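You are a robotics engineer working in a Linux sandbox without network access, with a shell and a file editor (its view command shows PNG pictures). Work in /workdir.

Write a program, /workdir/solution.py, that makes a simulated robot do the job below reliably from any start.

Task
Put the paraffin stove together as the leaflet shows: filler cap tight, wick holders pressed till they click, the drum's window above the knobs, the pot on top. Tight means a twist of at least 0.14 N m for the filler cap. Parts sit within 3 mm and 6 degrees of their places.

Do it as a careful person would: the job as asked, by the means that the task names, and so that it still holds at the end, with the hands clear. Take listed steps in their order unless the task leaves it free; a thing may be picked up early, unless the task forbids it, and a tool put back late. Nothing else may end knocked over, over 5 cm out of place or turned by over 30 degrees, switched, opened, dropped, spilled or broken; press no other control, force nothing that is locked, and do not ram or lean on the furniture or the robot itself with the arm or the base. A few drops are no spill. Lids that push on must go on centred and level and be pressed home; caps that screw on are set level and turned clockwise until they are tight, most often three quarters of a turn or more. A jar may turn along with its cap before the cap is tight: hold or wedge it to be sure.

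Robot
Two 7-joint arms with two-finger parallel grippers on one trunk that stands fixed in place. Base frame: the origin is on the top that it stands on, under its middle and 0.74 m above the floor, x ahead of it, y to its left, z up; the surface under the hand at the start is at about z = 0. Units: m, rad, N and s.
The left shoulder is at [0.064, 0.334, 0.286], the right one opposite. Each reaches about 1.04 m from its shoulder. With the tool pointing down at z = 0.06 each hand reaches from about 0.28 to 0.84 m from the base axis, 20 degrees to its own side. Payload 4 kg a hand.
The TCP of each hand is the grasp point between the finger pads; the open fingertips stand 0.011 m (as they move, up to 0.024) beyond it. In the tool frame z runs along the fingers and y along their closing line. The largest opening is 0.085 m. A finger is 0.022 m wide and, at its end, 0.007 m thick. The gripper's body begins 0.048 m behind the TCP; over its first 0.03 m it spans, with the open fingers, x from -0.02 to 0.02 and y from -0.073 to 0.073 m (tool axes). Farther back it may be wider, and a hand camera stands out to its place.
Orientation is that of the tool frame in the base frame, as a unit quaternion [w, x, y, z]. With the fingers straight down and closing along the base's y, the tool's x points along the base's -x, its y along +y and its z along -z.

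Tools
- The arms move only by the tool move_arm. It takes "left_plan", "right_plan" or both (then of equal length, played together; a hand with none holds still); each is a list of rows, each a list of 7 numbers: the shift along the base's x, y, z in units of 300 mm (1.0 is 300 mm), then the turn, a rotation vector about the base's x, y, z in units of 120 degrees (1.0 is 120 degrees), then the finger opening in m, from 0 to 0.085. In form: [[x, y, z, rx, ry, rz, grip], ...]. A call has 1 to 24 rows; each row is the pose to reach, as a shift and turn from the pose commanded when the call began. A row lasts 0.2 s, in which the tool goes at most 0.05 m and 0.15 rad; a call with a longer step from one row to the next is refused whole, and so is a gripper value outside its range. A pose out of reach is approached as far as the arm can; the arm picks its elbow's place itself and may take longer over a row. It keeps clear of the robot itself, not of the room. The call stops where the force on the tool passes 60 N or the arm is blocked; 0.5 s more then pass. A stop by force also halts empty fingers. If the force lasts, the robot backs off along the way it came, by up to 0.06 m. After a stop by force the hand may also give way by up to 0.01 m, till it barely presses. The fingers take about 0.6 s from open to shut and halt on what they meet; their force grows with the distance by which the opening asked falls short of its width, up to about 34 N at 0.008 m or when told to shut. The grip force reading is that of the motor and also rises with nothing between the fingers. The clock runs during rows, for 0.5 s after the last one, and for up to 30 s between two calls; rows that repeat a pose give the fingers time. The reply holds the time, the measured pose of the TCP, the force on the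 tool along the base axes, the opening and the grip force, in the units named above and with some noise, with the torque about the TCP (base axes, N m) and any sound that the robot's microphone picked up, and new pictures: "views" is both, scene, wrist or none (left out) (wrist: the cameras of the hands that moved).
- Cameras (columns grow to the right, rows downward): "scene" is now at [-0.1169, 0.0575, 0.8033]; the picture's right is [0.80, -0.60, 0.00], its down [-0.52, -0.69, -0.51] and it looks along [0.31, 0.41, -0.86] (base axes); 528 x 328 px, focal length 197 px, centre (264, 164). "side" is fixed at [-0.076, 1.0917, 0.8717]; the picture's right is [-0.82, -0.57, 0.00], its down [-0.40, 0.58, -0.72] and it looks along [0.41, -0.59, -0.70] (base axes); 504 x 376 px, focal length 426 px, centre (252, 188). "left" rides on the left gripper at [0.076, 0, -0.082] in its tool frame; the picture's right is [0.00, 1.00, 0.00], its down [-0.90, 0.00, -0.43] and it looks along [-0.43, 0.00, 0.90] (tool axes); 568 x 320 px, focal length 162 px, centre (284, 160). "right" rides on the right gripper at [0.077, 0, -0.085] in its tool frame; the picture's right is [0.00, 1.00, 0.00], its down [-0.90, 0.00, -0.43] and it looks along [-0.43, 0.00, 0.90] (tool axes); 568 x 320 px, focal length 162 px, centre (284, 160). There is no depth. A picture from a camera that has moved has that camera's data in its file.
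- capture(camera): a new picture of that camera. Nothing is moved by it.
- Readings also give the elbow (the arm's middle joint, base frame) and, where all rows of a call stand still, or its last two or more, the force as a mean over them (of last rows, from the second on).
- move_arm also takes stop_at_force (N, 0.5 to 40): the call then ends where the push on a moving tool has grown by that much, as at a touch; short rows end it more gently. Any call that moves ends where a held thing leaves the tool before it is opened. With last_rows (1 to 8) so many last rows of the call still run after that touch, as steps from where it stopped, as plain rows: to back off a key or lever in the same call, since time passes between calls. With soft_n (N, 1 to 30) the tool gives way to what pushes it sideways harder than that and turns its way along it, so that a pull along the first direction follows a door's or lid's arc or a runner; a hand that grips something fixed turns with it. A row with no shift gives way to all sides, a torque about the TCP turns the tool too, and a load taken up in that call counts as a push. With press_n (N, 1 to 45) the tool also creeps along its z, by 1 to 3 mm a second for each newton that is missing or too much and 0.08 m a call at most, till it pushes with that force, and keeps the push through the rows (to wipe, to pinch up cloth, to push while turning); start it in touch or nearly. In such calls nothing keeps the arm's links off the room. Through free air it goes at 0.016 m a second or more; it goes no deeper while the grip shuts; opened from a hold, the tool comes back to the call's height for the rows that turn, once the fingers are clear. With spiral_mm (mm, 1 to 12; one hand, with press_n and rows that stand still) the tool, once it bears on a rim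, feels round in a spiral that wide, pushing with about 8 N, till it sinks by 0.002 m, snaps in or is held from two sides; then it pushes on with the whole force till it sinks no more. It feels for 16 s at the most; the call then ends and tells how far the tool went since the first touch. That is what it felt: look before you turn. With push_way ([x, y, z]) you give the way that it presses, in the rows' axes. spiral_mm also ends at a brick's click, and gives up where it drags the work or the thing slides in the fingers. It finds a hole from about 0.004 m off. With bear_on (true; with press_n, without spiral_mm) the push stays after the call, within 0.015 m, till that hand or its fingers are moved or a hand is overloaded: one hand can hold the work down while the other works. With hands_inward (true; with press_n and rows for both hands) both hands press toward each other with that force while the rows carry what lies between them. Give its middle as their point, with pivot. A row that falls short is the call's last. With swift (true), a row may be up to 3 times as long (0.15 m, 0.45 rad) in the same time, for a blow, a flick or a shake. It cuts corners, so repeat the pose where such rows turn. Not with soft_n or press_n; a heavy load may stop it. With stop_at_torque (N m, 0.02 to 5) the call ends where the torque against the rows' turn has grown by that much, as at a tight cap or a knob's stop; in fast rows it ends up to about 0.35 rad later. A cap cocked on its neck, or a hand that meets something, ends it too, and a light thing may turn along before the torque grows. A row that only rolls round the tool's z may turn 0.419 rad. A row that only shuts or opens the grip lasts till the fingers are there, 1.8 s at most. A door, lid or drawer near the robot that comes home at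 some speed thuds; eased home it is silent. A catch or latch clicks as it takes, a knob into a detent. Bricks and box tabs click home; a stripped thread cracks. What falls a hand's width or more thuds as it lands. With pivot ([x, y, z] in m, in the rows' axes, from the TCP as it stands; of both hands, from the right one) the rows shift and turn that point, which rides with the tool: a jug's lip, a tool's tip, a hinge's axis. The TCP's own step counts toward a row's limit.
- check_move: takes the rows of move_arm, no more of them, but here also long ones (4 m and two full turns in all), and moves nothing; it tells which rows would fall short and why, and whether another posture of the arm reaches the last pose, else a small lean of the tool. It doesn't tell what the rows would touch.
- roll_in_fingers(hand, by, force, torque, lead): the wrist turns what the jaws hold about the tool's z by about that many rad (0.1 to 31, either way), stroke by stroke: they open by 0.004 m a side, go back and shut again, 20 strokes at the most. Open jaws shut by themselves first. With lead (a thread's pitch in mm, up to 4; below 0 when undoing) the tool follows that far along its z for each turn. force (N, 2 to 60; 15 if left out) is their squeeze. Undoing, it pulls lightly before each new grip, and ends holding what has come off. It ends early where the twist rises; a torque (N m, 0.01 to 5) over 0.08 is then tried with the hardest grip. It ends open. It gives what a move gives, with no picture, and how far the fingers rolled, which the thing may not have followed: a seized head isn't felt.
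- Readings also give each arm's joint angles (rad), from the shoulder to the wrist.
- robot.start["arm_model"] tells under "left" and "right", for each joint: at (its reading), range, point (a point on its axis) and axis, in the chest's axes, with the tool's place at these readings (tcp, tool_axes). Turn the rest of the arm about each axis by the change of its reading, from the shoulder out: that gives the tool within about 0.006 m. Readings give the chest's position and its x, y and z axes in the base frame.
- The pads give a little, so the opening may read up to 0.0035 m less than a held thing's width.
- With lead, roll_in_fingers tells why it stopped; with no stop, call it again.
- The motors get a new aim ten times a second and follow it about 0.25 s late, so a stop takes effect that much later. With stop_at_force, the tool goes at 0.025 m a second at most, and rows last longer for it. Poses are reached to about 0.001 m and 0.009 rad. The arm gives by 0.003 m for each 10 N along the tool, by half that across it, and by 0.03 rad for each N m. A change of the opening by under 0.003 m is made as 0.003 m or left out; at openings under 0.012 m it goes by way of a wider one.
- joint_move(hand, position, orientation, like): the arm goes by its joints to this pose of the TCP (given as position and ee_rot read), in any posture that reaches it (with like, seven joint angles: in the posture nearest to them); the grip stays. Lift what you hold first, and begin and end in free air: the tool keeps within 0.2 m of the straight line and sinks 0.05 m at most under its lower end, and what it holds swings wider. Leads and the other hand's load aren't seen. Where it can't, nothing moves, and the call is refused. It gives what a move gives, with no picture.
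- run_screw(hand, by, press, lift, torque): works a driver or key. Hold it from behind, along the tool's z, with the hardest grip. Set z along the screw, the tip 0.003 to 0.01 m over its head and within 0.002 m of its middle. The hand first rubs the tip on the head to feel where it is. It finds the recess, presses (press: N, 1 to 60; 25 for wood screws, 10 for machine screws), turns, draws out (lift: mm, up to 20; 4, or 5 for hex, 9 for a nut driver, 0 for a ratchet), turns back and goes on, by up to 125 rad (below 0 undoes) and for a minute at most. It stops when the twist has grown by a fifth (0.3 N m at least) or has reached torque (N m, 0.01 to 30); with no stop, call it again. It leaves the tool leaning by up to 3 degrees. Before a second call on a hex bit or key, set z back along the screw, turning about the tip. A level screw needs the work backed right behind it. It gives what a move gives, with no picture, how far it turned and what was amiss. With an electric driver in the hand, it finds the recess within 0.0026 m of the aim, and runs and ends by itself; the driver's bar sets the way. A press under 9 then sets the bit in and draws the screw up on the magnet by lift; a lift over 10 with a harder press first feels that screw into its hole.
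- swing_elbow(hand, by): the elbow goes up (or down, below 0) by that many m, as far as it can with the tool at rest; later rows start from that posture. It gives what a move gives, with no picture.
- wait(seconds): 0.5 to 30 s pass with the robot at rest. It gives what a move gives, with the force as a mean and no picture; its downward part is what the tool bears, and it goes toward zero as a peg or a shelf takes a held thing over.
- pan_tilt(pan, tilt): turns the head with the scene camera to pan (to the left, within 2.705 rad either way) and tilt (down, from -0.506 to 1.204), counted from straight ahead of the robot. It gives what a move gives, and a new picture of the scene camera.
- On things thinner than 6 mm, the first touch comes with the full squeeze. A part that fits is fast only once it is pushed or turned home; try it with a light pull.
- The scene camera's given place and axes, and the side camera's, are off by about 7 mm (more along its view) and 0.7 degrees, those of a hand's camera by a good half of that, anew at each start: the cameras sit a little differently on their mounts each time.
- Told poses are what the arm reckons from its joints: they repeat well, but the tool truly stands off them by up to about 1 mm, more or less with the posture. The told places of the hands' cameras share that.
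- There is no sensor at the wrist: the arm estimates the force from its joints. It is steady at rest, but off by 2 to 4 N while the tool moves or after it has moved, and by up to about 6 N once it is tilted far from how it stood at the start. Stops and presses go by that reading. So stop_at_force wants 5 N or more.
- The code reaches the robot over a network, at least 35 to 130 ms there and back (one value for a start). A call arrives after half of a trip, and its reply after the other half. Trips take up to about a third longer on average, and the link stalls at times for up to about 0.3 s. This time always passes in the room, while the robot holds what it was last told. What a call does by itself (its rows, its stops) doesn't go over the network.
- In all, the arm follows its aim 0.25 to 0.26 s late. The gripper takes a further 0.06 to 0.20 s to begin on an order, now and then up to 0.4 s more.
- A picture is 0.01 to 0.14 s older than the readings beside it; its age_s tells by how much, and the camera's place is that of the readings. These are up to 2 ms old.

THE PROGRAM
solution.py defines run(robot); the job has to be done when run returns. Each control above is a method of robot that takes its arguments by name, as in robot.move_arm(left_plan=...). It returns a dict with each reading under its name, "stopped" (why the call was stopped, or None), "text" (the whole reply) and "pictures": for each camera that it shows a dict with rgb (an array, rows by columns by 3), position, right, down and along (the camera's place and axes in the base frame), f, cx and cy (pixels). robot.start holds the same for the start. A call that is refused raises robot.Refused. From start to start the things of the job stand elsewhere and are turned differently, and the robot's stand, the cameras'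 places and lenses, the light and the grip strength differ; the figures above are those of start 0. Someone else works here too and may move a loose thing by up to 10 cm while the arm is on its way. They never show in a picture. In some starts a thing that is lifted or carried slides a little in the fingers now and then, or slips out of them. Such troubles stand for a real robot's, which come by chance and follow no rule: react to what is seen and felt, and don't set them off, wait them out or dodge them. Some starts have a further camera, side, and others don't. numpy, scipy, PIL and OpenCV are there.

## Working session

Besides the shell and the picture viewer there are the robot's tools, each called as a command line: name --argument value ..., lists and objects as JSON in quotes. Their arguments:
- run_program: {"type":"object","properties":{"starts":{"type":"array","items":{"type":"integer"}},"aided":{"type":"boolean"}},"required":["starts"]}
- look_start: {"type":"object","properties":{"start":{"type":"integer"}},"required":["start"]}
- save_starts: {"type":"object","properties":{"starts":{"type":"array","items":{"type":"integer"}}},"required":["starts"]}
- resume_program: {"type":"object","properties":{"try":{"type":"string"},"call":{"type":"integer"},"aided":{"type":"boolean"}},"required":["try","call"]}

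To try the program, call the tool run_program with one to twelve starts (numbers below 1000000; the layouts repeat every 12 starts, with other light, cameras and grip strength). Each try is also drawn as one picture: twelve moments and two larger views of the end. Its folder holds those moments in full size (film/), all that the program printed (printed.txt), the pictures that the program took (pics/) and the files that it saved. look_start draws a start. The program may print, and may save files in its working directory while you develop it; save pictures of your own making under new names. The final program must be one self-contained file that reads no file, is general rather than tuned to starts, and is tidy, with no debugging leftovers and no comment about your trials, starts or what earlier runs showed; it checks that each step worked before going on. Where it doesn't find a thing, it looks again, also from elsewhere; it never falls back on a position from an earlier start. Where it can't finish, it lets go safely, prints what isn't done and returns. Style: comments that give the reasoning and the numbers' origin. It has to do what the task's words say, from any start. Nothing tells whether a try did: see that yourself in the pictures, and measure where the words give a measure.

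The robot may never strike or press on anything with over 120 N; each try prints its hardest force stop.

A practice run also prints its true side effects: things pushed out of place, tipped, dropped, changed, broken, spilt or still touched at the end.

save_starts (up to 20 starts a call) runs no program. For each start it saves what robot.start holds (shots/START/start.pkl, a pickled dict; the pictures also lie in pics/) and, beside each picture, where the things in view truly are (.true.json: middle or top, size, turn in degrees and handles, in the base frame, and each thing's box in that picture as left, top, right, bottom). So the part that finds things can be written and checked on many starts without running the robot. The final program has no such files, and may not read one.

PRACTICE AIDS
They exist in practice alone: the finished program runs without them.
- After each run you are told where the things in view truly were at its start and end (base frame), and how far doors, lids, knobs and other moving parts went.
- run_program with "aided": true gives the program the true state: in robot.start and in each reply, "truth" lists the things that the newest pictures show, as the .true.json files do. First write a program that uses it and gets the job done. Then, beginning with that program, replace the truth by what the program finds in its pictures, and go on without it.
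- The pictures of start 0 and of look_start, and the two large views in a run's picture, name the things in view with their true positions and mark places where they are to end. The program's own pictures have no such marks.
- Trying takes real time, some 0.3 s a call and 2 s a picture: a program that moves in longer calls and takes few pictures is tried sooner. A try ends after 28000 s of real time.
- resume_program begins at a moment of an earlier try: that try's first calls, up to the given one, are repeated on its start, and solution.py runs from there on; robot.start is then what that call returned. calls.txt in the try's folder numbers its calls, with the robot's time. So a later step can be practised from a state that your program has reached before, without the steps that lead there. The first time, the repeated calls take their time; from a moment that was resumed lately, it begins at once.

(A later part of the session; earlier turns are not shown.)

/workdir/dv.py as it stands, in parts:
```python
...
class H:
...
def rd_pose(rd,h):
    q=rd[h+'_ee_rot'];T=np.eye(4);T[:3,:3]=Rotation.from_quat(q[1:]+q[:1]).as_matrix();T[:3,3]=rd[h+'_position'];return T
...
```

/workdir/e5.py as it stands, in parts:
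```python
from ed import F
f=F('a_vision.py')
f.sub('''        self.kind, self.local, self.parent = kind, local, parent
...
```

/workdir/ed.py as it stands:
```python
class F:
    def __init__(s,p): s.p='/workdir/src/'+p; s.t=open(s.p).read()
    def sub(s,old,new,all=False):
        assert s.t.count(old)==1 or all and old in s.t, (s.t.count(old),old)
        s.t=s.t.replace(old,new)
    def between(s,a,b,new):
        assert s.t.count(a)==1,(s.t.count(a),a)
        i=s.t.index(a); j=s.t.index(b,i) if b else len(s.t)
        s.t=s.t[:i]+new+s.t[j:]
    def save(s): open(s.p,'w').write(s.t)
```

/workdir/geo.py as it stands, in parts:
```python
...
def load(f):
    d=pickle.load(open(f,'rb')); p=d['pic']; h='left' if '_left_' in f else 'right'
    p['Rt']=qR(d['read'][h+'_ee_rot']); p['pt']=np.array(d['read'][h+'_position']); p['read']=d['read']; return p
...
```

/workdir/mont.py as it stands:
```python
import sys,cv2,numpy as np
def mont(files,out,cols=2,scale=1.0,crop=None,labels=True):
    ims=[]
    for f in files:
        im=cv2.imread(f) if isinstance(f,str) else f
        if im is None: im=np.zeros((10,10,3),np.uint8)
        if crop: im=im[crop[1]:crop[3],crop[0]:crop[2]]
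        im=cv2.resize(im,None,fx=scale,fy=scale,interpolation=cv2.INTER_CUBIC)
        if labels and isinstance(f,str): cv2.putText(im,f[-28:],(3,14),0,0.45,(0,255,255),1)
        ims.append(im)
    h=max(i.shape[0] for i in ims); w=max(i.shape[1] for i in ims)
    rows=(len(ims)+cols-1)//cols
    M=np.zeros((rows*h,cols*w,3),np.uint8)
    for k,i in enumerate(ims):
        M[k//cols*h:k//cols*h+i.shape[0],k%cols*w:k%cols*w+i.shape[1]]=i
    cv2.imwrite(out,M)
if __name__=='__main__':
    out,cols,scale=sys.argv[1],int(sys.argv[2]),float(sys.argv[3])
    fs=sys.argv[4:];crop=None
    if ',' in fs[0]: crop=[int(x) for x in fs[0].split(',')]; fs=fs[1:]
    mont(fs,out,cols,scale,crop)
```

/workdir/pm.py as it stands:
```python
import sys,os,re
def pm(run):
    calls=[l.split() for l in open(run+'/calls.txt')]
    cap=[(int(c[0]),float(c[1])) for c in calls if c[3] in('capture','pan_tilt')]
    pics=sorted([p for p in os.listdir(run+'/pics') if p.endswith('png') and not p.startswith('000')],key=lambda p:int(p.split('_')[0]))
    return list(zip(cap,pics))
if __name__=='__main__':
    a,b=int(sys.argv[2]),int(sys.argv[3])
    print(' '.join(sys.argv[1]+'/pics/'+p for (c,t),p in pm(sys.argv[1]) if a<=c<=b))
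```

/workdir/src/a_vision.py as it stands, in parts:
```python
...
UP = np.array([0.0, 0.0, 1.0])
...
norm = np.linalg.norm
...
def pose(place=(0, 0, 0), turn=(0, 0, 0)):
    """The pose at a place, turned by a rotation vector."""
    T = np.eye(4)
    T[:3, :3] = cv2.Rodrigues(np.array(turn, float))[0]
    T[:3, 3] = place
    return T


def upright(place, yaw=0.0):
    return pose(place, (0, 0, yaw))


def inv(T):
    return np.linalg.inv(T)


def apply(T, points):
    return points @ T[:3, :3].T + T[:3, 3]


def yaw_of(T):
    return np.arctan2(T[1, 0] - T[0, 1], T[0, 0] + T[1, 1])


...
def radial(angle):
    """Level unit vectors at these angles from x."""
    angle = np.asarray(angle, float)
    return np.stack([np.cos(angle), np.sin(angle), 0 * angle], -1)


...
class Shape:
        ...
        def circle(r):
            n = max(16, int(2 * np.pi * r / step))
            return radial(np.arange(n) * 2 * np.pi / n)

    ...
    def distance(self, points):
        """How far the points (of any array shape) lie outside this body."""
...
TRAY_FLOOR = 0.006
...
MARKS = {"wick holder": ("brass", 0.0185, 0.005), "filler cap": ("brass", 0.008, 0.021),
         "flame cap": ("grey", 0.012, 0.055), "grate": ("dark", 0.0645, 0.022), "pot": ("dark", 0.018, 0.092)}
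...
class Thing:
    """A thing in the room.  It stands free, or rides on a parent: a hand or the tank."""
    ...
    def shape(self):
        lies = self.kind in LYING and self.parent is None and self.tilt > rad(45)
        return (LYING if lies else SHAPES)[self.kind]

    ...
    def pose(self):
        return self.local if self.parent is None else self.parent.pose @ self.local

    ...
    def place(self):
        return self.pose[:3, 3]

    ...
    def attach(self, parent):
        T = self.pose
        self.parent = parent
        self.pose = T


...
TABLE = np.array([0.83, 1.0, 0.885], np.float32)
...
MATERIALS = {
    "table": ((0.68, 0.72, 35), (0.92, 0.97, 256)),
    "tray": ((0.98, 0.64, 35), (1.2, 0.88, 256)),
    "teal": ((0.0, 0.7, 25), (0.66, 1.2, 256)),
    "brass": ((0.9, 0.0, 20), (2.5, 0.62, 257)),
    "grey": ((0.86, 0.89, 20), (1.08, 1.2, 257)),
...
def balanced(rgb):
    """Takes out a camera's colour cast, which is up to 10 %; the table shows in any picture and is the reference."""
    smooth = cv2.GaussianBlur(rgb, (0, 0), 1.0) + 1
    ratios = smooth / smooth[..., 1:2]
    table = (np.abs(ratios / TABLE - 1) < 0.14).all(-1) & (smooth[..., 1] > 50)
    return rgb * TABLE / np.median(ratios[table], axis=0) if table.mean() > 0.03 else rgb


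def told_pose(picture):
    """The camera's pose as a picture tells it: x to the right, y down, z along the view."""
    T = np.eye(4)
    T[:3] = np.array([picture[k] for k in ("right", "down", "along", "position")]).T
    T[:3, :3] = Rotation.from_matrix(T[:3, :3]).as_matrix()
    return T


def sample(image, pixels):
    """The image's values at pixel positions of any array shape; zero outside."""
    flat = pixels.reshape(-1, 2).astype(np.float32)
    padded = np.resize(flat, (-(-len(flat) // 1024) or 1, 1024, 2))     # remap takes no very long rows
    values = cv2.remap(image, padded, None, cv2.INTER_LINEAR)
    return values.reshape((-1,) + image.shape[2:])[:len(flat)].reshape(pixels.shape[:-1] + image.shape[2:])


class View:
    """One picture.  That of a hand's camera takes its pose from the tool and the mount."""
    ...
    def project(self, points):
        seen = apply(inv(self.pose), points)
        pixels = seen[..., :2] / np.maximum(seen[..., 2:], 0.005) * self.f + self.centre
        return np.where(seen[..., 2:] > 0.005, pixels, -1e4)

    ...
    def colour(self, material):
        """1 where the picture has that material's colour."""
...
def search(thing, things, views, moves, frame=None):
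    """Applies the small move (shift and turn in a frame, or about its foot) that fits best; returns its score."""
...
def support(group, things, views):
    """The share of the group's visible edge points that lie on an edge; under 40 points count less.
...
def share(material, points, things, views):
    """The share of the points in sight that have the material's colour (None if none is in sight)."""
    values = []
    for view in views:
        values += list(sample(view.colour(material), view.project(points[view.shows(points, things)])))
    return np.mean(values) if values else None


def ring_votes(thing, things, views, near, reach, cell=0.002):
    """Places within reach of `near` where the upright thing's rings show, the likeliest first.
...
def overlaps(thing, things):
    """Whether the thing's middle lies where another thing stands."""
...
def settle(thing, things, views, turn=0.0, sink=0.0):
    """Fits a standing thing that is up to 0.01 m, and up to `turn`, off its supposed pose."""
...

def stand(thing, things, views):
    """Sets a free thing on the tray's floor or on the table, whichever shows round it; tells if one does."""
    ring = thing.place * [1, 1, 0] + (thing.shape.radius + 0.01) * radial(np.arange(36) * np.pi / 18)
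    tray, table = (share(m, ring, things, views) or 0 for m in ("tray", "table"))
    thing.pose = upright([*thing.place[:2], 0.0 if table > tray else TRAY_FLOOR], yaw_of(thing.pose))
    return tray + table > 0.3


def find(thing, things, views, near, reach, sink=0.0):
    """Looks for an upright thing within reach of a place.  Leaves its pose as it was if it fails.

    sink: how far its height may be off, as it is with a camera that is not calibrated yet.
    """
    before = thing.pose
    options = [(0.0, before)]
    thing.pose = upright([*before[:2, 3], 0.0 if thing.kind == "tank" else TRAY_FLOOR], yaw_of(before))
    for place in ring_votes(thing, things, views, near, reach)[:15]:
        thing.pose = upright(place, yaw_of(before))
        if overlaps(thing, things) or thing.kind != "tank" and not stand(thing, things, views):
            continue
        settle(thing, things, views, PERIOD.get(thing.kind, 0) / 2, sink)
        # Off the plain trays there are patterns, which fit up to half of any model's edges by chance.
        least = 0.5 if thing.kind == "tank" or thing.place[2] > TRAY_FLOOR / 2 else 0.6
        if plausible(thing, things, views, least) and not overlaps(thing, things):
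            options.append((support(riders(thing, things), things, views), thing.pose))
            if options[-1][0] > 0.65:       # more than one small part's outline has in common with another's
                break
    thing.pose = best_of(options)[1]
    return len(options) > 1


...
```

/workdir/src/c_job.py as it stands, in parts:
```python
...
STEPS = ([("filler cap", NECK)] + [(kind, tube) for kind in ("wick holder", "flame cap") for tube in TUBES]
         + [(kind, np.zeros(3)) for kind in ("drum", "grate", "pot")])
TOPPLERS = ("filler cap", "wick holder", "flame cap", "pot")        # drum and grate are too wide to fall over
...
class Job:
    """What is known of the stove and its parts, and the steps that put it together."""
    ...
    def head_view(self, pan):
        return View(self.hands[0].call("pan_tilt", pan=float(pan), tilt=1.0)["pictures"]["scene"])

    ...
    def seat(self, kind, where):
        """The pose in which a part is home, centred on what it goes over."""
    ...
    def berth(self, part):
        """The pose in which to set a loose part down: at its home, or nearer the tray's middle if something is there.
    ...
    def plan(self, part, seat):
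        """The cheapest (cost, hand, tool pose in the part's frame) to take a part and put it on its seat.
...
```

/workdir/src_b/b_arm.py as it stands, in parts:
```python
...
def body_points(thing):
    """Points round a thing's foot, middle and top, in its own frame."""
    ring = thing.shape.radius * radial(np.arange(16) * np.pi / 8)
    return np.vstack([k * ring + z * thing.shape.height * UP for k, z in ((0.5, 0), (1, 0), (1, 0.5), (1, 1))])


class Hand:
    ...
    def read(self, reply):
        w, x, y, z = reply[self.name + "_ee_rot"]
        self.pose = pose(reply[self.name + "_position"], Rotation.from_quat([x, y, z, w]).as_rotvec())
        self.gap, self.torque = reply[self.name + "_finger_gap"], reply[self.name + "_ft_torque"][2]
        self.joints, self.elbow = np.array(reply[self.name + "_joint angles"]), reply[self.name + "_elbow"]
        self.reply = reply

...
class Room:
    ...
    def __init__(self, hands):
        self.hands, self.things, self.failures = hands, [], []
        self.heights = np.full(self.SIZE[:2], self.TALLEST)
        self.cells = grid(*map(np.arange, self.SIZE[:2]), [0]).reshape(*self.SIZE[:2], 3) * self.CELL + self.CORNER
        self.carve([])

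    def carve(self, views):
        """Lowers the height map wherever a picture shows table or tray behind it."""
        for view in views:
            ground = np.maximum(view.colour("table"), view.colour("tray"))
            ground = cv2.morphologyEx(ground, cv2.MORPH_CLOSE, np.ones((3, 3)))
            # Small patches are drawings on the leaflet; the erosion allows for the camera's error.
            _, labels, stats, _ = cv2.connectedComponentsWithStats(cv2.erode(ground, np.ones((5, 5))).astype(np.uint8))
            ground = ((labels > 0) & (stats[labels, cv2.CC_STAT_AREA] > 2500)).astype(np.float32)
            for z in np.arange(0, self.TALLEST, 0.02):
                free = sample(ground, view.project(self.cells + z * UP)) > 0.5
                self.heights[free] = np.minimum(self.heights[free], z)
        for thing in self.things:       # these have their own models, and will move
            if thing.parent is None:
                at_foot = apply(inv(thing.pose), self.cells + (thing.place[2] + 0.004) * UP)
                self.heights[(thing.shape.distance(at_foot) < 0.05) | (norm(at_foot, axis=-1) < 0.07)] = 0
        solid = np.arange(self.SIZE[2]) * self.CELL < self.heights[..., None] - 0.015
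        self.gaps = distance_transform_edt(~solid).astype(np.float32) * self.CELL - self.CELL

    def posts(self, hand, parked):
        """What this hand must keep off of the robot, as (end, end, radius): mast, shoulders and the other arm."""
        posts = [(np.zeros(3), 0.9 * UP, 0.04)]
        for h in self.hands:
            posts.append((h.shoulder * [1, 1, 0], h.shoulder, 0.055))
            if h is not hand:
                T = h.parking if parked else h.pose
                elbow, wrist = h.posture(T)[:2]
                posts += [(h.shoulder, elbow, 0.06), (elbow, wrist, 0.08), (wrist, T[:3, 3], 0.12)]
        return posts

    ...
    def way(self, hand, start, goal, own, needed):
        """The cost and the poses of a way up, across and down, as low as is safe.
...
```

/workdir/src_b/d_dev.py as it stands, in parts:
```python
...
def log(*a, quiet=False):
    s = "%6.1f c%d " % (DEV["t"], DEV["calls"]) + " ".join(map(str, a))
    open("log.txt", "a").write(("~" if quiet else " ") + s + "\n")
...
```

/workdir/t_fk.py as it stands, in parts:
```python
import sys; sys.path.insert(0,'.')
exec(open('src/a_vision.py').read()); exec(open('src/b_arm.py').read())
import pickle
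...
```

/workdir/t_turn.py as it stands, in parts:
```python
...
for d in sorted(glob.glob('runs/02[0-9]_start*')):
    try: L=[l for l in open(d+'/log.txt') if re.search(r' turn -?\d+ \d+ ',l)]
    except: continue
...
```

View /tmp/m.png

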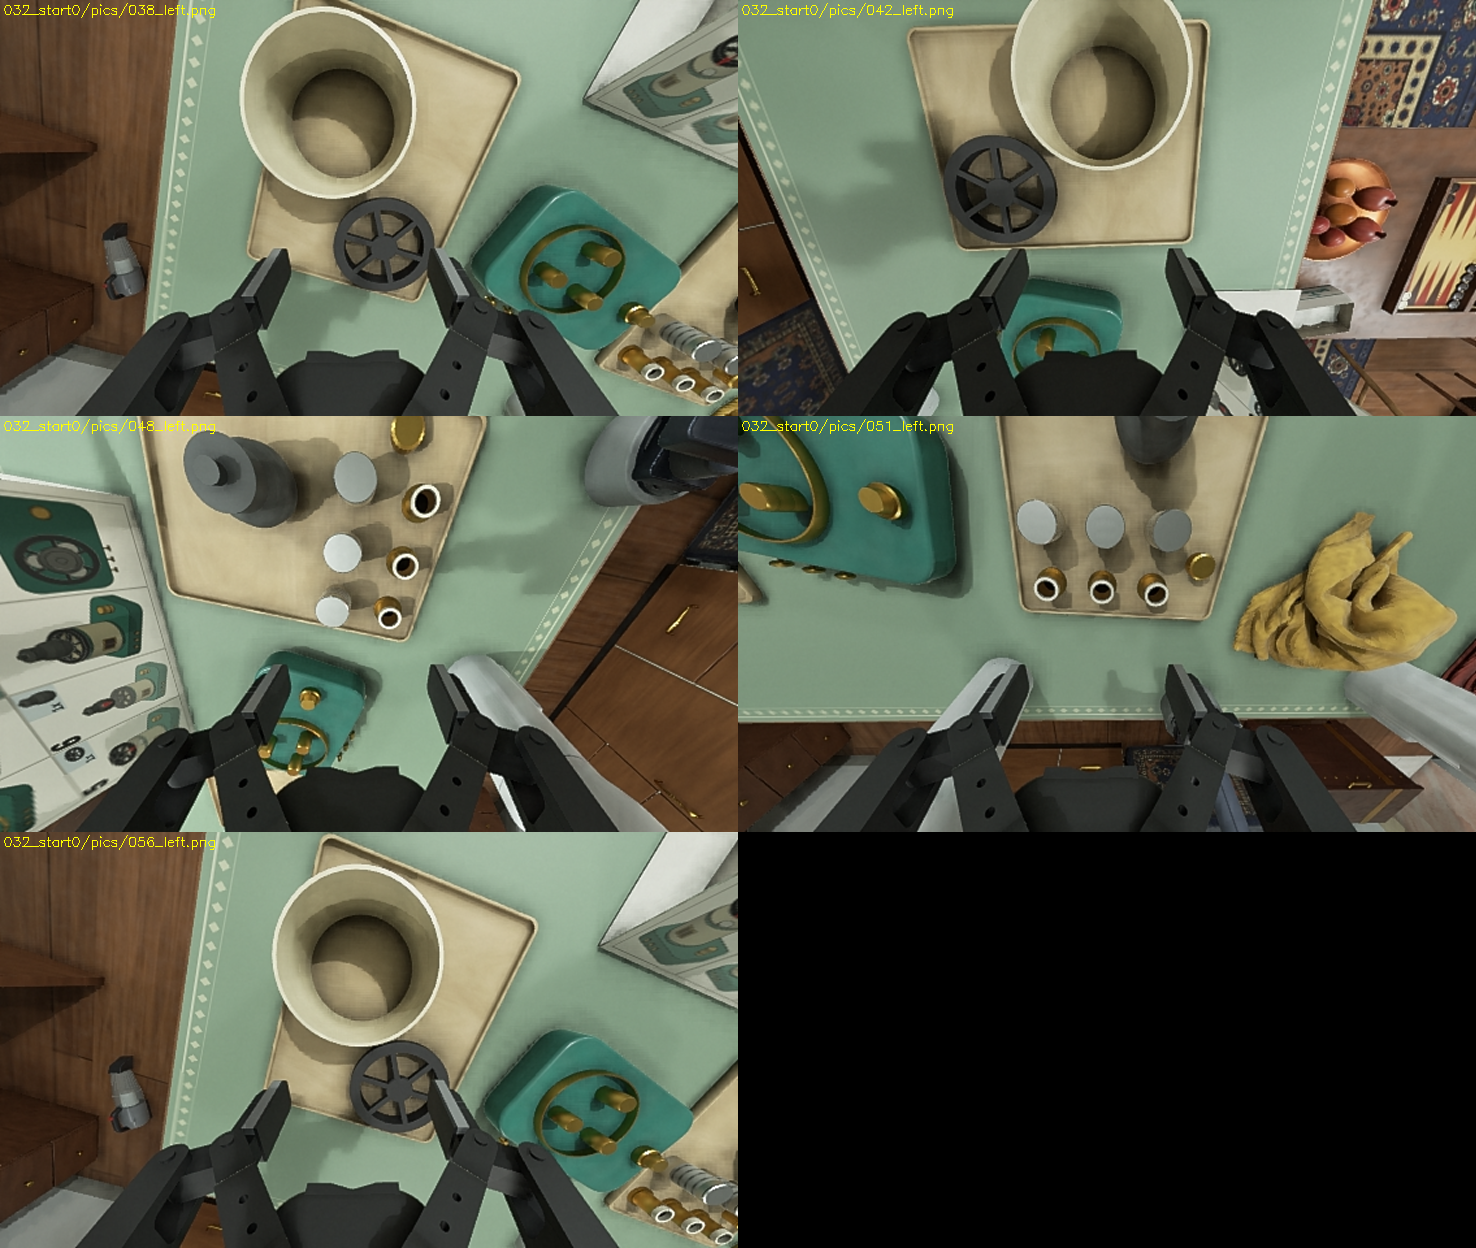

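```bash
cd /workdir; cat > t_drum.py <<'E'
from dv import *
import json,re,os
from PIL import Image
from pm import pm
def views_of(run, calls):
    room=pickle.load(open(run+'/room.pkl','rb')); st=room['start']
    out=[]
    for (c,t),p in pm(run):
        if c not in calls: continue
        name=p.split('_')[1][:-4]
        told=inv(rd_pose(st,name))@told_pose(st['pictures'][name])
        line=[l for l in open(run+'/log.txt') if 'calibrate 5' in l][0]
        x=np.array(line[line.index('[')+1:line.index(']')].split(),float)
        pic=json.load(open(run+'/pics/'+p[:-3]+'json')); pic['rgb']=np.array(Image.open(run+'/pics/'+p))[:,:,:3]
        h=H(told@pose(x[:3],x[3:6])); h.pose=told_pose(pic)@inv(told); h.gap=0.085
        out.append(View(pic,h))
    return out,room
def calls_at(run,k):
    L=[l for l in open(run+'/log.txt') if ' look ' in l]
    first=[int(re.search(r'c(\d+)',l).group(1)) for l in L if ' 0.3 ' in l and re.search(r' 0\. +\]',l)]
    caps=[c for (c,t),p in pm(run)]
    return [min(c for c in caps if c>f) for f in first]
if __name__=='__main__':
  for k in map(int,sys.argv[1:]):
    run='runs/032_start%d'%k
    cs=calls_at(run,k)
    for i in range(0,min(len(cs),8),2):
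        views,room=views_of(run,cs[i:i+2])
        things=[Thing(kk,T) for kk,T in room['things'] if kk=='tank']
        grate=[T for kk,T in room['things'] if kk=='grate'][0]
        tray=min(room['trays'],key=lambda t:norm(t-grate[:3,3]))
        if min(norm((v.eye-tray)[:2]) for v in views)>0.25: continue
        d=Thing('drum',upright((0,0,TRAY_FLOOR)))
        votes=ring_votes(d,things,views,tray,0.27)
        print(k,cs[i:i+2],'votes',np.round(votes[:3,:2],3).tolist())
        for pl in votes[:2]:
            d.pose=upright(pl); ring = d.place * [1, 1, 0] + (d.shape.radius + 0.01) * radial(np.arange(36) * np.pi / 18)
            sh=[share(m, ring, things+[d], views) for m in ('tray','table')]
            ok=stand(d,things+[d],views); settle(d,things+[d],views,np.pi)
            print('    ',ok,np.round(sh,2),np.round(d.place,4),round(support([d],things+[d],views),2),[round(support([d],things+[d],[v]),2) for v in views])
E
python3 t_drum.py 0 1 3 11 10 5
```

```text
0 [30, 33] votes [[0.424, 0.846], [0.348, 0.586], [0.376, 0.606]]
     False [0. 0.] [0.4244 0.8465 0.006 ] 0.72 [0.99, 0.38]
     True [0.49 0.49] [0.3483 0.5845 0.006 ] 0.17 [0.19, 0.12]
0 [43, 46] votes [[0.424, 0.846], [0.35, 0.592], [0.446, 0.836]]Traceback (most recent call last):
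  File "/workdir/t_drum.py", line 40, in <module>
    print('    ',ok,np.round(sh,2),np.round(d.place,4),round(support([d],things+[d],views),2),[round(support([d],things+[d],[v]),2) for v in views])
                    ~~~~~~~~^^^^^^
    return _wrapfunc(a, 'round', decimals=decimals, out=out)
    return _wrapit(obj, method, *args, **kwds)
    result = getattr(arr, method)(*args, **kwds)
TypeError: unsupported operand type(s) for *: 'NoneType' and 'float'
```

```bash
cd /workdir; python3 - <<'E'
from ed import F
f=F('a_vision.py')
f.between('def stand(thing, things, views):','def find(thing','''def stand(thing, things, views):
    """Sets a free thing on the tray's floor or on the table, whichever shows round it; tells if one does.

    Tank and drum need no such proof; seen from above, the drum hides the floor round it.
    """
    ring = thing.place * [1, 1, 0] + (thing.shape.radius + 0.01) * radial(np.arange(36) * np.pi / 18)
    tray, table = (share(m, ring, things, views) or 0 for m in ("tray", "table"))
    floor = 0.0 if table > tray or thing.kind == "tank" else TRAY_FLOOR
    thing.pose = upright([*thing.place[:2], floor], yaw_of(thing.pose))
    return tray + table > 0.3 or thing.kind not in MARKS


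''')
f.sub('''if overlaps(thing, things) or thing.kind != "tank" and not stand(thing, things, views):''','''if overlaps(thing, things) or not stand(thing, things, views):''')
f.save()
E
cat > t_drum2.py <<'E'
from t_drum import *
import time
for k in range(12):
    run='runs/032_start%d'%k
    cs=calls_at(run,k)
    for i in range(0,min(len(cs),8),2):
        views,room=views_of(run,cs[i:i+2])
        if len(views)<2: continue
        things=[Thing(kk,T) for kk,T in room['things'] if kk=='tank']
        near=np.mean([v.eye for v in views],0)*[1,1,0]
        d=Thing('drum',upright((0,0,TRAY_FLOOR))); t=time.time()
        ok=find(d,things+[d],views,near,0.3)
        true=[T[:3,3] for kk,T in room['things'] if kk=='drum']
        print(k,cs[i:i+2],ok,np.round(d.place,3) if ok else '',round(support([d],things+[d],views),2) if ok else '', 'dist to drum %.2f'%norm(near-true[0]) if true else '', '%.1fs'%(time.time()-t))
E
python3 t_drum2.py
```

```text
0 [25, 27] False    1.0s
0 [30, 33] True [0.424 0.846 0.006] 0.72  0.2s
0 [37, 39] False    0.7s
0 [43, 46] True [0.424 0.845 0.006] 0.73  0.2s
1 [22, 24] False   dist to drum 0.71 0.7s
1 [27, 30] True [0.394 0.841 0.006] 0.87 dist to drum 0.04 0.2s
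1 [33, 36] False   dist to drum 0.70 1.6s
1 [39, 42] True [0.394 0.842 0.006] 0.87 dist to drum 0.05 0.5s
2 [20, 22] True [0.377 0.405 0.006] 0.93 dist to drum 0.06 0.5s
2 [25, 27] False   dist to drum 0.71 1.0s
3 [20, 22] False   dist to drum 0.71 0.8s
3 [25, 28] True [0.429 0.84  0.006] 0.92 dist to drum 0.04 0.2s
3 [32, 34] False   dist to drum 0.68 0.6s
3 [36, 39] True [0.429 0.842 0.006] 0.84 dist to drum 0.15 0.2s
4 [24, 27] True [ 0.882 -0.121  0.006] 0.85 dist to drum 0.14 0.2s
4 [29, 31] False   dist to drum 0.68 0.6s
5 [24, 26] False   dist to drum 0.69 0.7s
5 [29, 31] True [0.408 0.787 0.006] 0.92 dist to drum 0.07 0.3s
6 [19, 21] False   dist to drum 0.68 0.9s
6 [26, 29] True [0.455 0.826 0.006] 0.68 dist to drum 0.06 0.3s
7 [21, 23] True [0.349 0.409 0.006] 0.99 dist to drum 0.05 0.3s
7 [25, 28] False   dist to drum 0.72 0.9s
8 [20, 22] False   dist to drum 0.72 0.9s
8 [27, 30] True [0.402 0.87  0.006] 0.72 dist to drum 0.08 0.3s
9 [21, 23] False   dist to drum 0.66 1.0s
9 [25, 27] True [0.406 0.821 0.006] 0.78 dist to drum 0.08 0.3s
10 [24, 30] False   dist to drum 0.70 1.0s
10 [33, 35] True [0.358 0.847 0.006] 0.9 dist to drum 0.08 0.3s
11 [24, 26] True [0.413 0.482 0.006] 0.9 dist to drum 0.04 0.3s
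11 [31, 33] False   dist to drum 0.69 1.1s
11 [35, 37] False   dist to drum 0.67 0.9s
11 [40, 42] True [0.416 0.48  0.006] 0.63 dist to drum 0.18 1.0s
```

```bash
cd /workdir; cat > t_resc.py <<'E'
import pickle,sys,time,collections
DEV={}
def log(*a,**k): pass
for f in 'a_vision','b_arm','c_job': exec(open('/workdir/src/%s.py'%f).read())
np.set_printoptions(suppress=True,linewidth=200,precision=3,legacy='1.25')
class R:
    Refused=Exception
def load(k):
    d=pickle.load(open('runs/032_start%d/room.pkl'%k,'rb')); r=R(); r.start=d['start']
    job=Job(r); job.room.heights=d['heights']
    job.things[:]=[Thing(kk,T) for kk,T in d['things']]; job.tank=job.things[0]; job.trays=d['trays']; job.missing=[]
    for t in job.things: t.home=t.place
    job.room.carve([]); job.hand=[h for h in job.hands if h.name==d['hand']][0]
    for h in job.hands: h.pose=h.parking
    return job
def scenario(k,kind,rng,near=False):
    job=load(k); idx=[i for i,(kk,_) in enumerate(STEPS) if kk==kind]; step=rng.choice(idx)
    for kk,where in STEPS[:step]:
        c=[t for t in job.things if t.kind==kk and t not in job.done]
        if not c: continue
        p=c[rng.integers(len(c))]; p.pose=job.seat(kk,where); p.attach(job.tank); job.done.append(p)
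    c=[t for t in job.things if t.kind==kind and t not in job.done]; p=c[rng.integers(len(c))]
    S=p.shape; home=p.place
    others=[t for t in job.things if t is not p]
    while True:
        a=rng.uniform(0,2*np.pi); mid=home+(S.height/2+S.radius)*rng.uniform(.3,1)*radial(a)+rng.normal()*0.025*radial(a+np.pi/2)
        p.pose=upright(mid,a+rng.normal()*.3)@pose(turn=(0,np.pi/2,0))@pose(-S.height/2*UP)
        p.pose=pose((TRAY_FLOOR-p.lowest)*UP)@p.pose
        pts=apply(p.pose,body_points(p))
        if min(t.shape.distance(apply(inv(t.pose),pts)).min() for t in others)>0: return job,p,STEPS[step][1]
if __name__=='__main__':
    rng=np.random.default_rng(0)
    for kind in TOPPLERS:
        out=[]
        for n in range(24):
            job,p,w=scenario(n%12,kind,rng); t=time.time()
            out.append(job.plan(p,job.berth(p))[0])
        print(kind,np.sort(np.round(out).astype(int)),'%.1fs'%(time.time()-t))
E
time python3 t_resc.py
```

```text
filler cap [ 20  22  23  29  31  34  35  36  36  39  40  41  43  77  80  81  86  88  91  92 125 137 138 140] 1.2s
wick holder [ 18  18  22  23  27  30  37  46  47  57  59  62  67  80  82  82  83  91  98  99 102 106 108 143] 1.3s
flame cap [10 11 16 17 17 20 21 21 22 22 25 41 41 43 45 65 68 74 75 75 79 79 84 87] 1.3s
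pot [ 9  9  9  9  9 10 10 10 10 11 11 11 11 11 11 13 13 14 15 16 17 21 24 30] 1.1s
real	3m5.955s
user	2m54.405s
sys	0m10.543s
```

```bash
cd /workdir; python3 - <<'E'
from ed import F
f=F('b_arm.py')
f.sub('''        self.heights = np.full(self.SIZE[:2], self.TALLEST)
''','''        self.heights, self.bare = np.full(self.SIZE[:2], self.TALLEST), np.zeros(self.SIZE[:2], bool)
''')
f.sub('''        """Lowers the height map wherever a picture shows table or tray behind it."""
        for view in views:
''','''        """Lowers the height map wherever a picture shows table or tray behind it, and notes the bare table."""
        for view in views:
            self.bare |= sample(view.colour("table"), view.project(self.cells)) > 0.5
''')
f.sub('''    def posts(self, hand, parked):''','''    def clearings(self, near):
        """The three best spots on the bare table to set a part down: 0.1 m of room outweighs 0.5 m of way."""
        room = distance_transform_edt(cv2.medianBlur(np.uint8(self.bare), 3)) * self.CELL
        for thing in self.things:
            room = np.minimum(room, thing.shape.distance(apply(inv(thing.pose), self.cells + 0.02 * UP)))
        score = np.minimum(room, 0.1) - 0.2 * norm(self.cells - near, axis=-1)
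        peaks = (score == cv2.dilate(score, np.ones((15, 15)))) & (room > 0.045)
        return self.cells[peaks][np.argsort(-score[peaks])][:3]

    def posts(self, hand, parked):''')
f.save()
E
cat > t_clear.py <<'E'
from t_resc import *
import t_drum
from mont import mont
ims=[]
for k in range(12):
    job=load(k); run='runs/032_start%d'%k
    views=[]
    import json; from PIL import Image
    for (c,t),p in t_drum.pm(run):
        if 'scene' in p:
            pic=json.load(open(run+'/pics/'+p[:-3]+'json')); pic['rgb']=np.array(Image.open(run+'/pics/'+p))[:,:,:3]; views.append(View(pic))
    views+=[View(p) for n,p in job.robot.start['pictures'].items() if n in('scene','side')]
    views+=t_drum.views_of(run,[c for (c,t),p in t_drum.pm(run) if 'scene' not in p and c<36])[0]
    job.room.carve(views); np.save(run+'/bare.npy',job.room.bare)
    pot=[t for t in job.things if t.kind=='pot'][0]
    cl=job.room.clearings((pot.place+job.tank.place)/2)
    im=cv2.resize(np.uint8(job.room.bare)*120+np.uint8(job.room.heights<0.02)*60,None,fx=2,fy=2,interpolation=0); im=cv2.cvtColor(im,cv2.COLOR_GRAY2BGR)
    px=lambda p:tuple(int(v) for v in ((p-job.room.CORNER)/0.01*2)[1::-1])
    for t in job.things:
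        for x,y,_,r,_,_ in t.shape.solids: cv2.circle(im,px(apply(t.pose,np.array([x,y,0]))),int(r*200),(0,0,255),1)
    for h in job.hands: cv2.circle(im,px(h.shoulder),11,(255,0,0),1)
    for i,c in enumerate(cl): cv2.circle(im,px(c),8-2*i,(0,255,255),-1)
    ims.append(np.ascontiguousarray(im[::-1,::-1][30:300]))
mont(ims,'/tmp/m.png',3)
E
python3 t_clear.py
```

```text
(no output)
```

View /tmp/m.png

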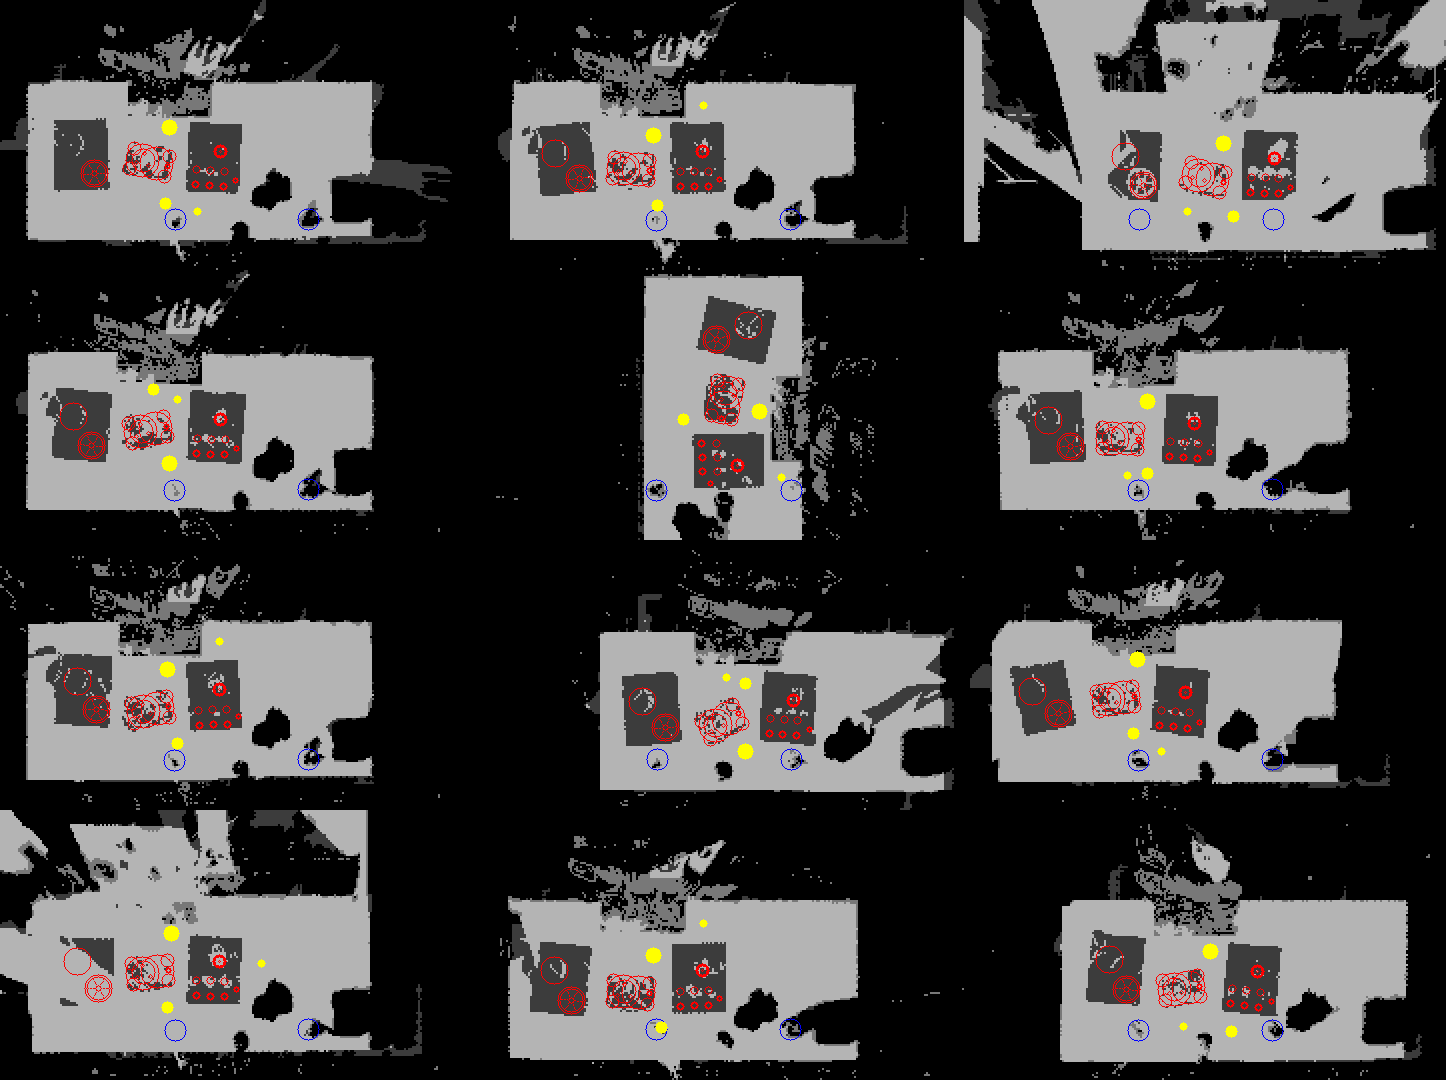

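```bash
cd /workdir; cat > t_mask.py <<'E'
from t_drum import *
ims=[]
for k in map(int,sys.argv[1:]):
    run='runs/032_start%d'%k
    for p in sorted(os.listdir(run+'/pics')):
        if not p.endswith('png') or int(p[:3])>36: continue
        pic=json.load(open(run+'/pics/'+p[:-3]+'json')); pic['rgb']=np.array(Image.open(run+'/pics/'+p))[:,:,:3]
        v=View(pic); raw=pic['rgb'].astype(np.float32)
        gain=balanced(raw).mean((0,1))/raw.mean((0,1))
        sm=cv2.GaussianBlur(raw,(0,0),1.0)+1; ra=sm/sm[...,1:2]; tb=(np.abs(ra/TABLE-1)<0.14).all(-1)&(sm[...,1]>50)
        print(k,p,np.round(gain,3),round(tb.mean(),2))
        im=raw.copy(); m=v.colour('table')>0.5; im[m]=im[m]*0.5+[120,0,120]
        im=cv2.resize(np.uint8(np.clip(im,0,255))[:,:,::-1],(380,220)); cv2.putText(im,'%d %s'%(k,p),(3,14),0,0.45,(0,255,255),1); ims.append(im)
mont(ims,'/tmp/m.png',4)
E
python3 t_mask.py 2 9
```

```text
2 000_left.png [0.994 1.    1.007] 0.33
2 000_right.png [0.989 1.    1.04 ] 0.43
2 000_scene.png [0.914 1.    0.955] 0.51
2 000_side.png [0.961 1.    1.047] 0.25
2 009_scene.png [0.991 1.    1.003] 0.29
2 010_scene.png [0.941 1.    0.98 ] 0.35
2 013_right.png [0.982 1.    1.031] 0.43
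2 015_right.png [0.979 1.    1.035] 0.42
2 018_right.png [0.983 1.    1.03 ] 0.49
2 022_right.png [0.985 1.    1.036] 0.43
2 024_right.png [0.978 1.    1.036] 0.4
2 027_right.png [0.982 1.    1.039] 0.37
2 029_right.png [0.971 1.    1.032] 0.36
2 033_right.png [0.982 1.    1.037] 0.38
2 036_right.png [0.987 1.    1.037] 0.49
9 000_left.png [1.011 1.    0.972] 0.41
9 000_right.png [0.991 1.    0.988] 0.43
9 000_scene.png [0.942 1.    0.949] 0.44
9 000_side.png [0.984 1.    0.993] 0.34
9 009_scene.png [0.999 1.    0.968] 0.25
9 010_scene.png [0.999 1.    0.97 ] 0.38
9 012_left.png [1.013 1.    0.974] 0.43
9 015_left.png [1.003 1.    0.96 ] 0.44
9 017_left.png [1.008 1.    0.966] 0.48
9 021_left.png [1.014 1.    0.972] 0.34
9 025_left.png [1.006 1.    0.968] 0.44
9 028_left.png [0.994 1.    0.959] 0.43
9 030_left.png [1.016 1.    0.976] 0.44
9 033_left.png [1.012 1.    0.972] 0.35
9 035_left.png [1.005 1.    0.97 ] 0.37
```

View /tmp/m.png

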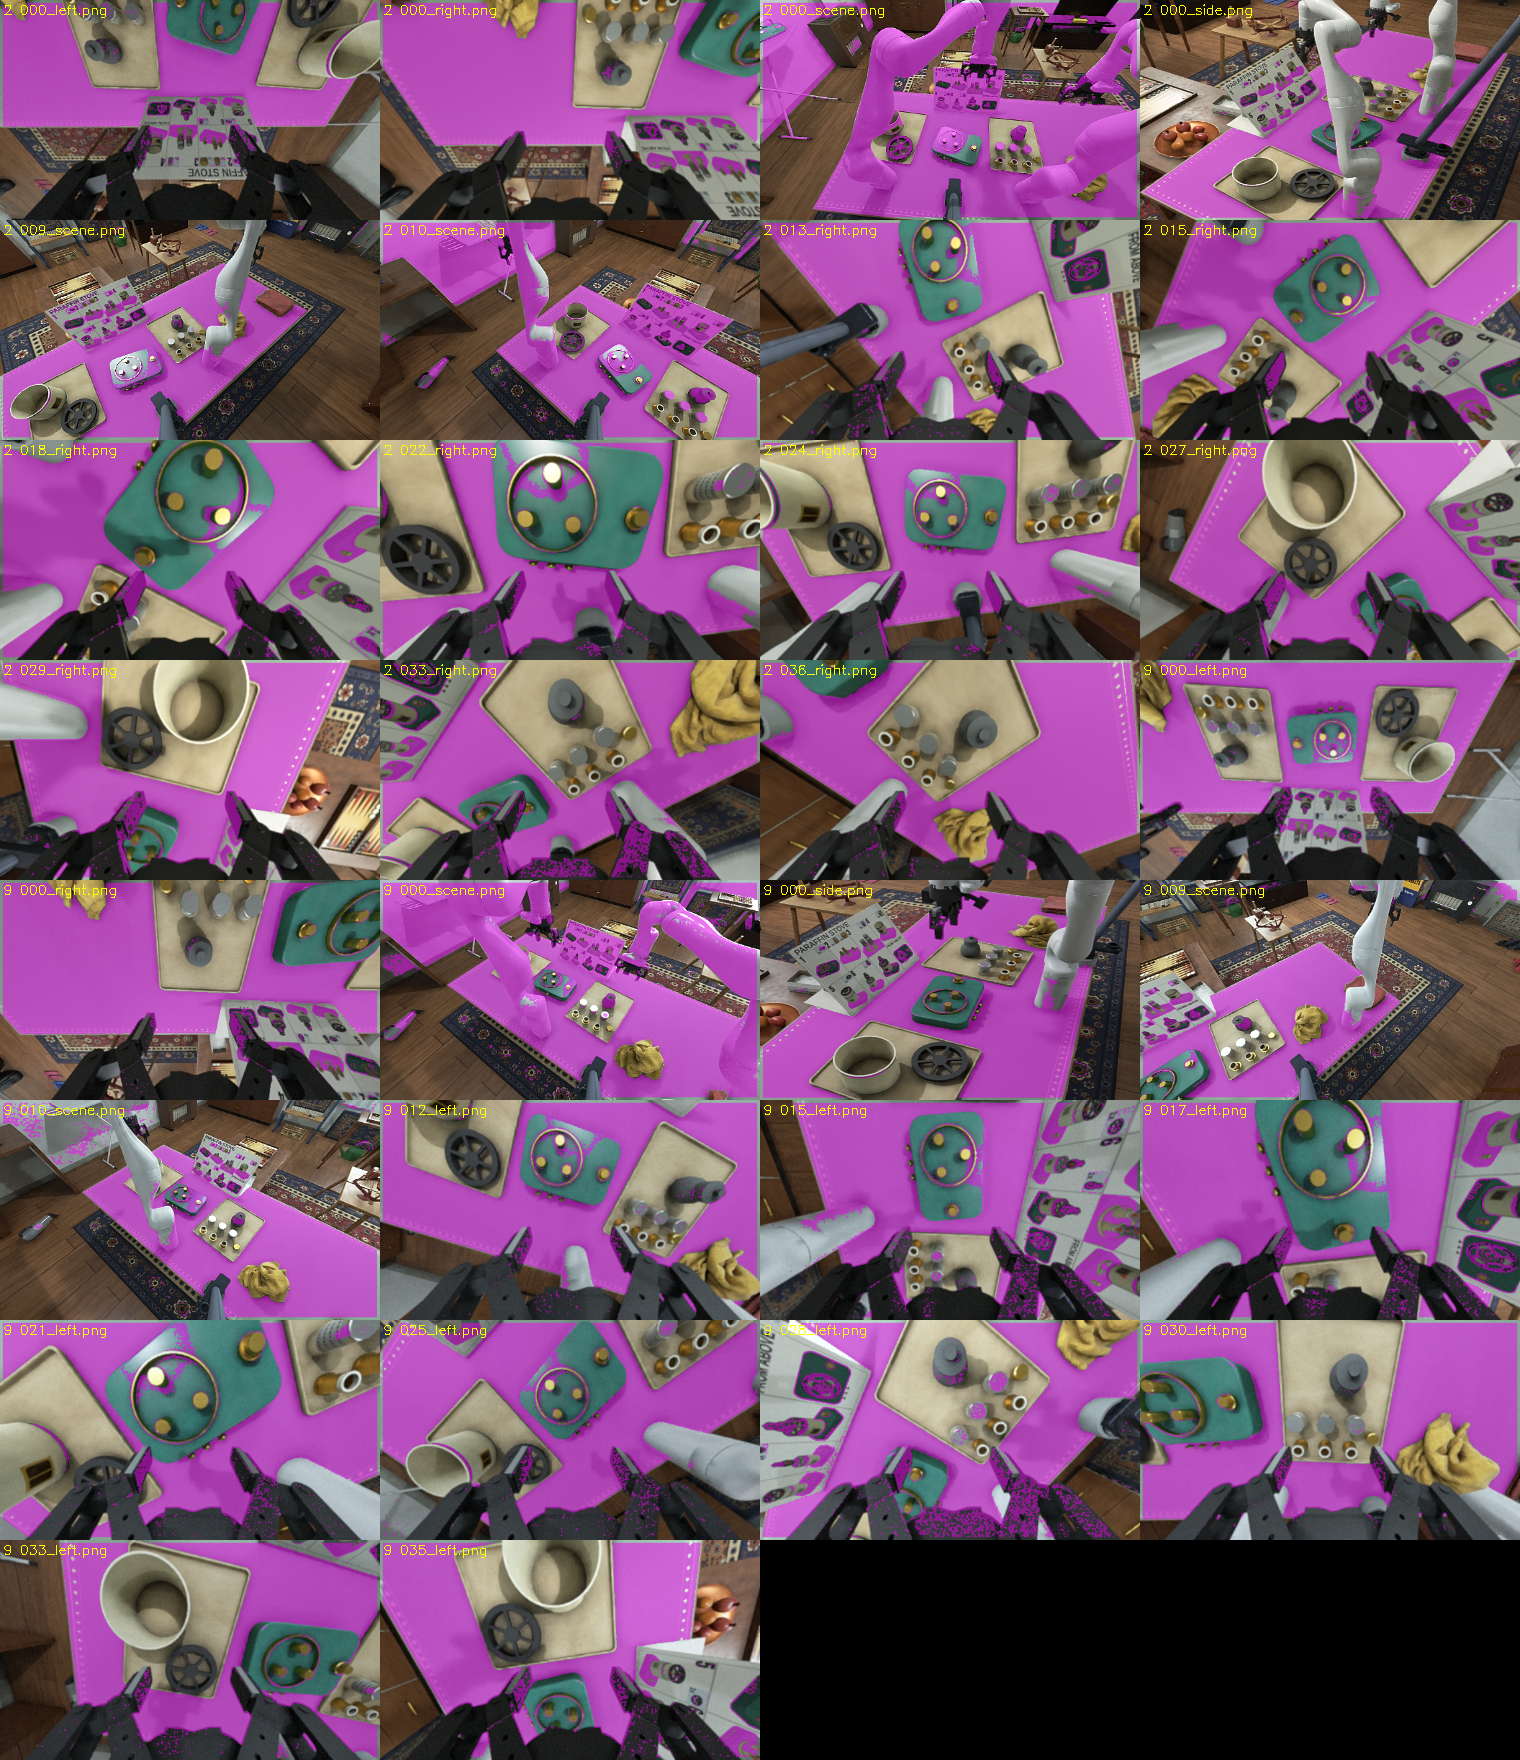

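```bash
cd /workdir; cat > t_bal.py <<'E'
from dv import *
import json,os
from PIL import Image
runs={}
for d in sorted(glob.glob('runs/0[23]*_start*')):
    k=int(d.split('start')[1])
    if os.path.exists(d+'/pics/000_scene.png') and len(os.listdir(d+'/pics'))>20: runs[k]=d
print(len(runs))
def ref_old(r,sm):
    t=(np.abs(r/TABLE-1)<0.14).all(-1)&(sm[...,1]>50); return np.median(r[t],axis=0),t.mean()
def ref_new(r,sm):
    t=(np.abs(r/TABLE-1)<0.14).all(-1)&(sm[...,1]>50)
    s=r[t]; s=s[s[:,0]<np.percentile(s[:,0],15)+0.05]
    return np.median(s,axis=0),t.mean()
rows=[]
for k,d in runs.items():
    for p in sorted(os.listdir(d+'/pics')):
        if not p.endswith('png') or int(p.split('_')[0])>45: continue
        raw=np.array(Image.open(d+'/pics/'+p))[:,:,:3].astype(np.float32)
        sm=cv2.GaussianBlur(raw,(0,0),1.0)+1; r=sm/sm[...,1:2]
        a,m=ref_old(r,sm); b,_=ref_new(r,sm)
        rows.append((k,p,a,b,m))
pickle.dump(rows,open('/tmp/bal.pkl','wb'))
import collections
G=collections.defaultdict(list)
for k,p,a,b,m in rows: G[k,p.split('_')[1]].append((a,b,p))
for name,i in(('old',0),('new',1)):
    dev=np.array([x[i]-np.median([y[1] for y in g],axis=0) for g in G.values() if len(g)>2 for x in g])
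    print(name,len(dev),np.round(np.percentile(dev[:,[0,2]],[0,1,5,50,95,99,100],axis=0).T,3))
print(np.round(np.percentile([r[3] for r in rows],[0,1,5,50,95,99,100],axis=0).T,3))
for (k,c),g in G.items():
    m=np.median([y[1] for y in g],axis=0)
    for a,b,p in g:
        if abs(b-m).max()>0.03 or b[0]>0.9: print(k,p,np.round(a,3),np.round(b,3),np.round(m,3))
E
python3 t_bal.py
```

```text
71
old 975 [[-0.006 -0.004 -0.002  0.003  0.016  0.028  0.097]
 [-0.01  -0.006 -0.003  0.002  0.015  0.021  0.054]]
new 975 [[-0.01  -0.005 -0.004  0.     0.004  0.007  0.015]
 [-0.012 -0.007 -0.004  0.     0.005  0.008  0.012]]
[[0.759 0.765 0.789 0.827 0.875 0.891 0.909]
 [1.    1.    1.    1.    1.    1.    1.   ]
 [0.794 0.813 0.831 0.887 0.936 0.955 0.981]]
52 000_side.png [0.911 1.    0.832] [0.909 1.    0.831] [0.909 1.    0.831]
```

```bash
cd /workdir; python3 - <<'E'
from ed import F
f=F('a_vision.py')
f.between('def balanced(rgb):','def told_pose','''def balanced(rgb):
    """Takes out a camera's colour cast, which is up to 10 %; the table shows in any picture and is the reference.

    White things may come within that range of the table's colour too, but are redder by 0.12.
    """
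    smooth = cv2.GaussianBlur(rgb, (0, 0), 1.0) + 1
    ratios = smooth / smooth[..., 1:2]
    table = ratios[(np.abs(ratios / TABLE - 1) < 0.14).all(-1) & (smooth[..., 1] > 50)]
    if table.size < 0.03 * rgb.size:
        return rgb
    return rgb * TABLE / np.median(table[table[:, 0] < np.percentile(table[:, 0], 15) + 0.05], axis=0)


''')
f.save()
E
cat > t_bal2.py <<'E'
from dv import *
import os
from PIL import Image
runs={}
for d in sorted(glob.glob('runs/0[23]*_start*')):
    k=int(d.split('start')[1])
    if os.path.exists(d+'/pics/000_scene.png') and len(os.listdir(d+'/pics'))>20: runs[k]=d
Hs={'scene':0,'hand':0}
for k,d in runs.items():
    ps=[p for p in sorted(os.listdir(d+'/pics')) if p.endswith('png')]
    for p in ps[:8]+ps[8::9]:
        raw=np.array(Image.open(d+'/pics/'+p))[:,:,:3].astype(np.float32)
        rgb=cv2.GaussianBlur(cv2.GaussianBlur(balanced(raw),(0,0),0.5),(0,0),0.6)+1
        m=rgb[...,1]>60; r=(rgb/rgb[...,1:2])[m]
        Hs['scene' if 'scene' in p or 'side' in p else 'hand']+=np.histogram2d(r[:,0],r[:,2],bins=[np.arange(0.6,1.25,0.0025),np.arange(0.55,1.2,0.0025)])[0]
ims=[]
for n,H_ in Hs.items():
    L=np.log1p(H_); im=cv2.applyColorMap(np.uint8(np.clip((L-L.max()+8)/8,0,1)*255),cv2.COLORMAP_TURBO); im=cv2.resize(im,None,fx=2.5,fy=2.5,interpolation=0)
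    for m,(lo,hi) in MATERIALS.items():
        q=lambda a:(int((a[1]-0.55)/0.001),int((a[0]-0.6)/0.001)); cv2.rectangle(im,q(lo),q(hi),(255,255,255),1); cv2.putText(im,m,(max(q(lo)[0],0)+3,max(q(lo)[1],0)+13),0,.45,(255,255,255),1)
    for v in np.arange(0.65,1.2,0.05): cv2.putText(im,'%.2f'%v,(0,int((v-.6)*1000)),0,.35,(0,255,255),1); cv2.putText(im,'%.2f'%v,(int((v-.55)*1000),10),0,.35,(0,255,255),1)
    ims.append(im)
mont(ims,'/tmp/m.png',2)
E
python3 t_bal2.py
```

```text
(no output)
```

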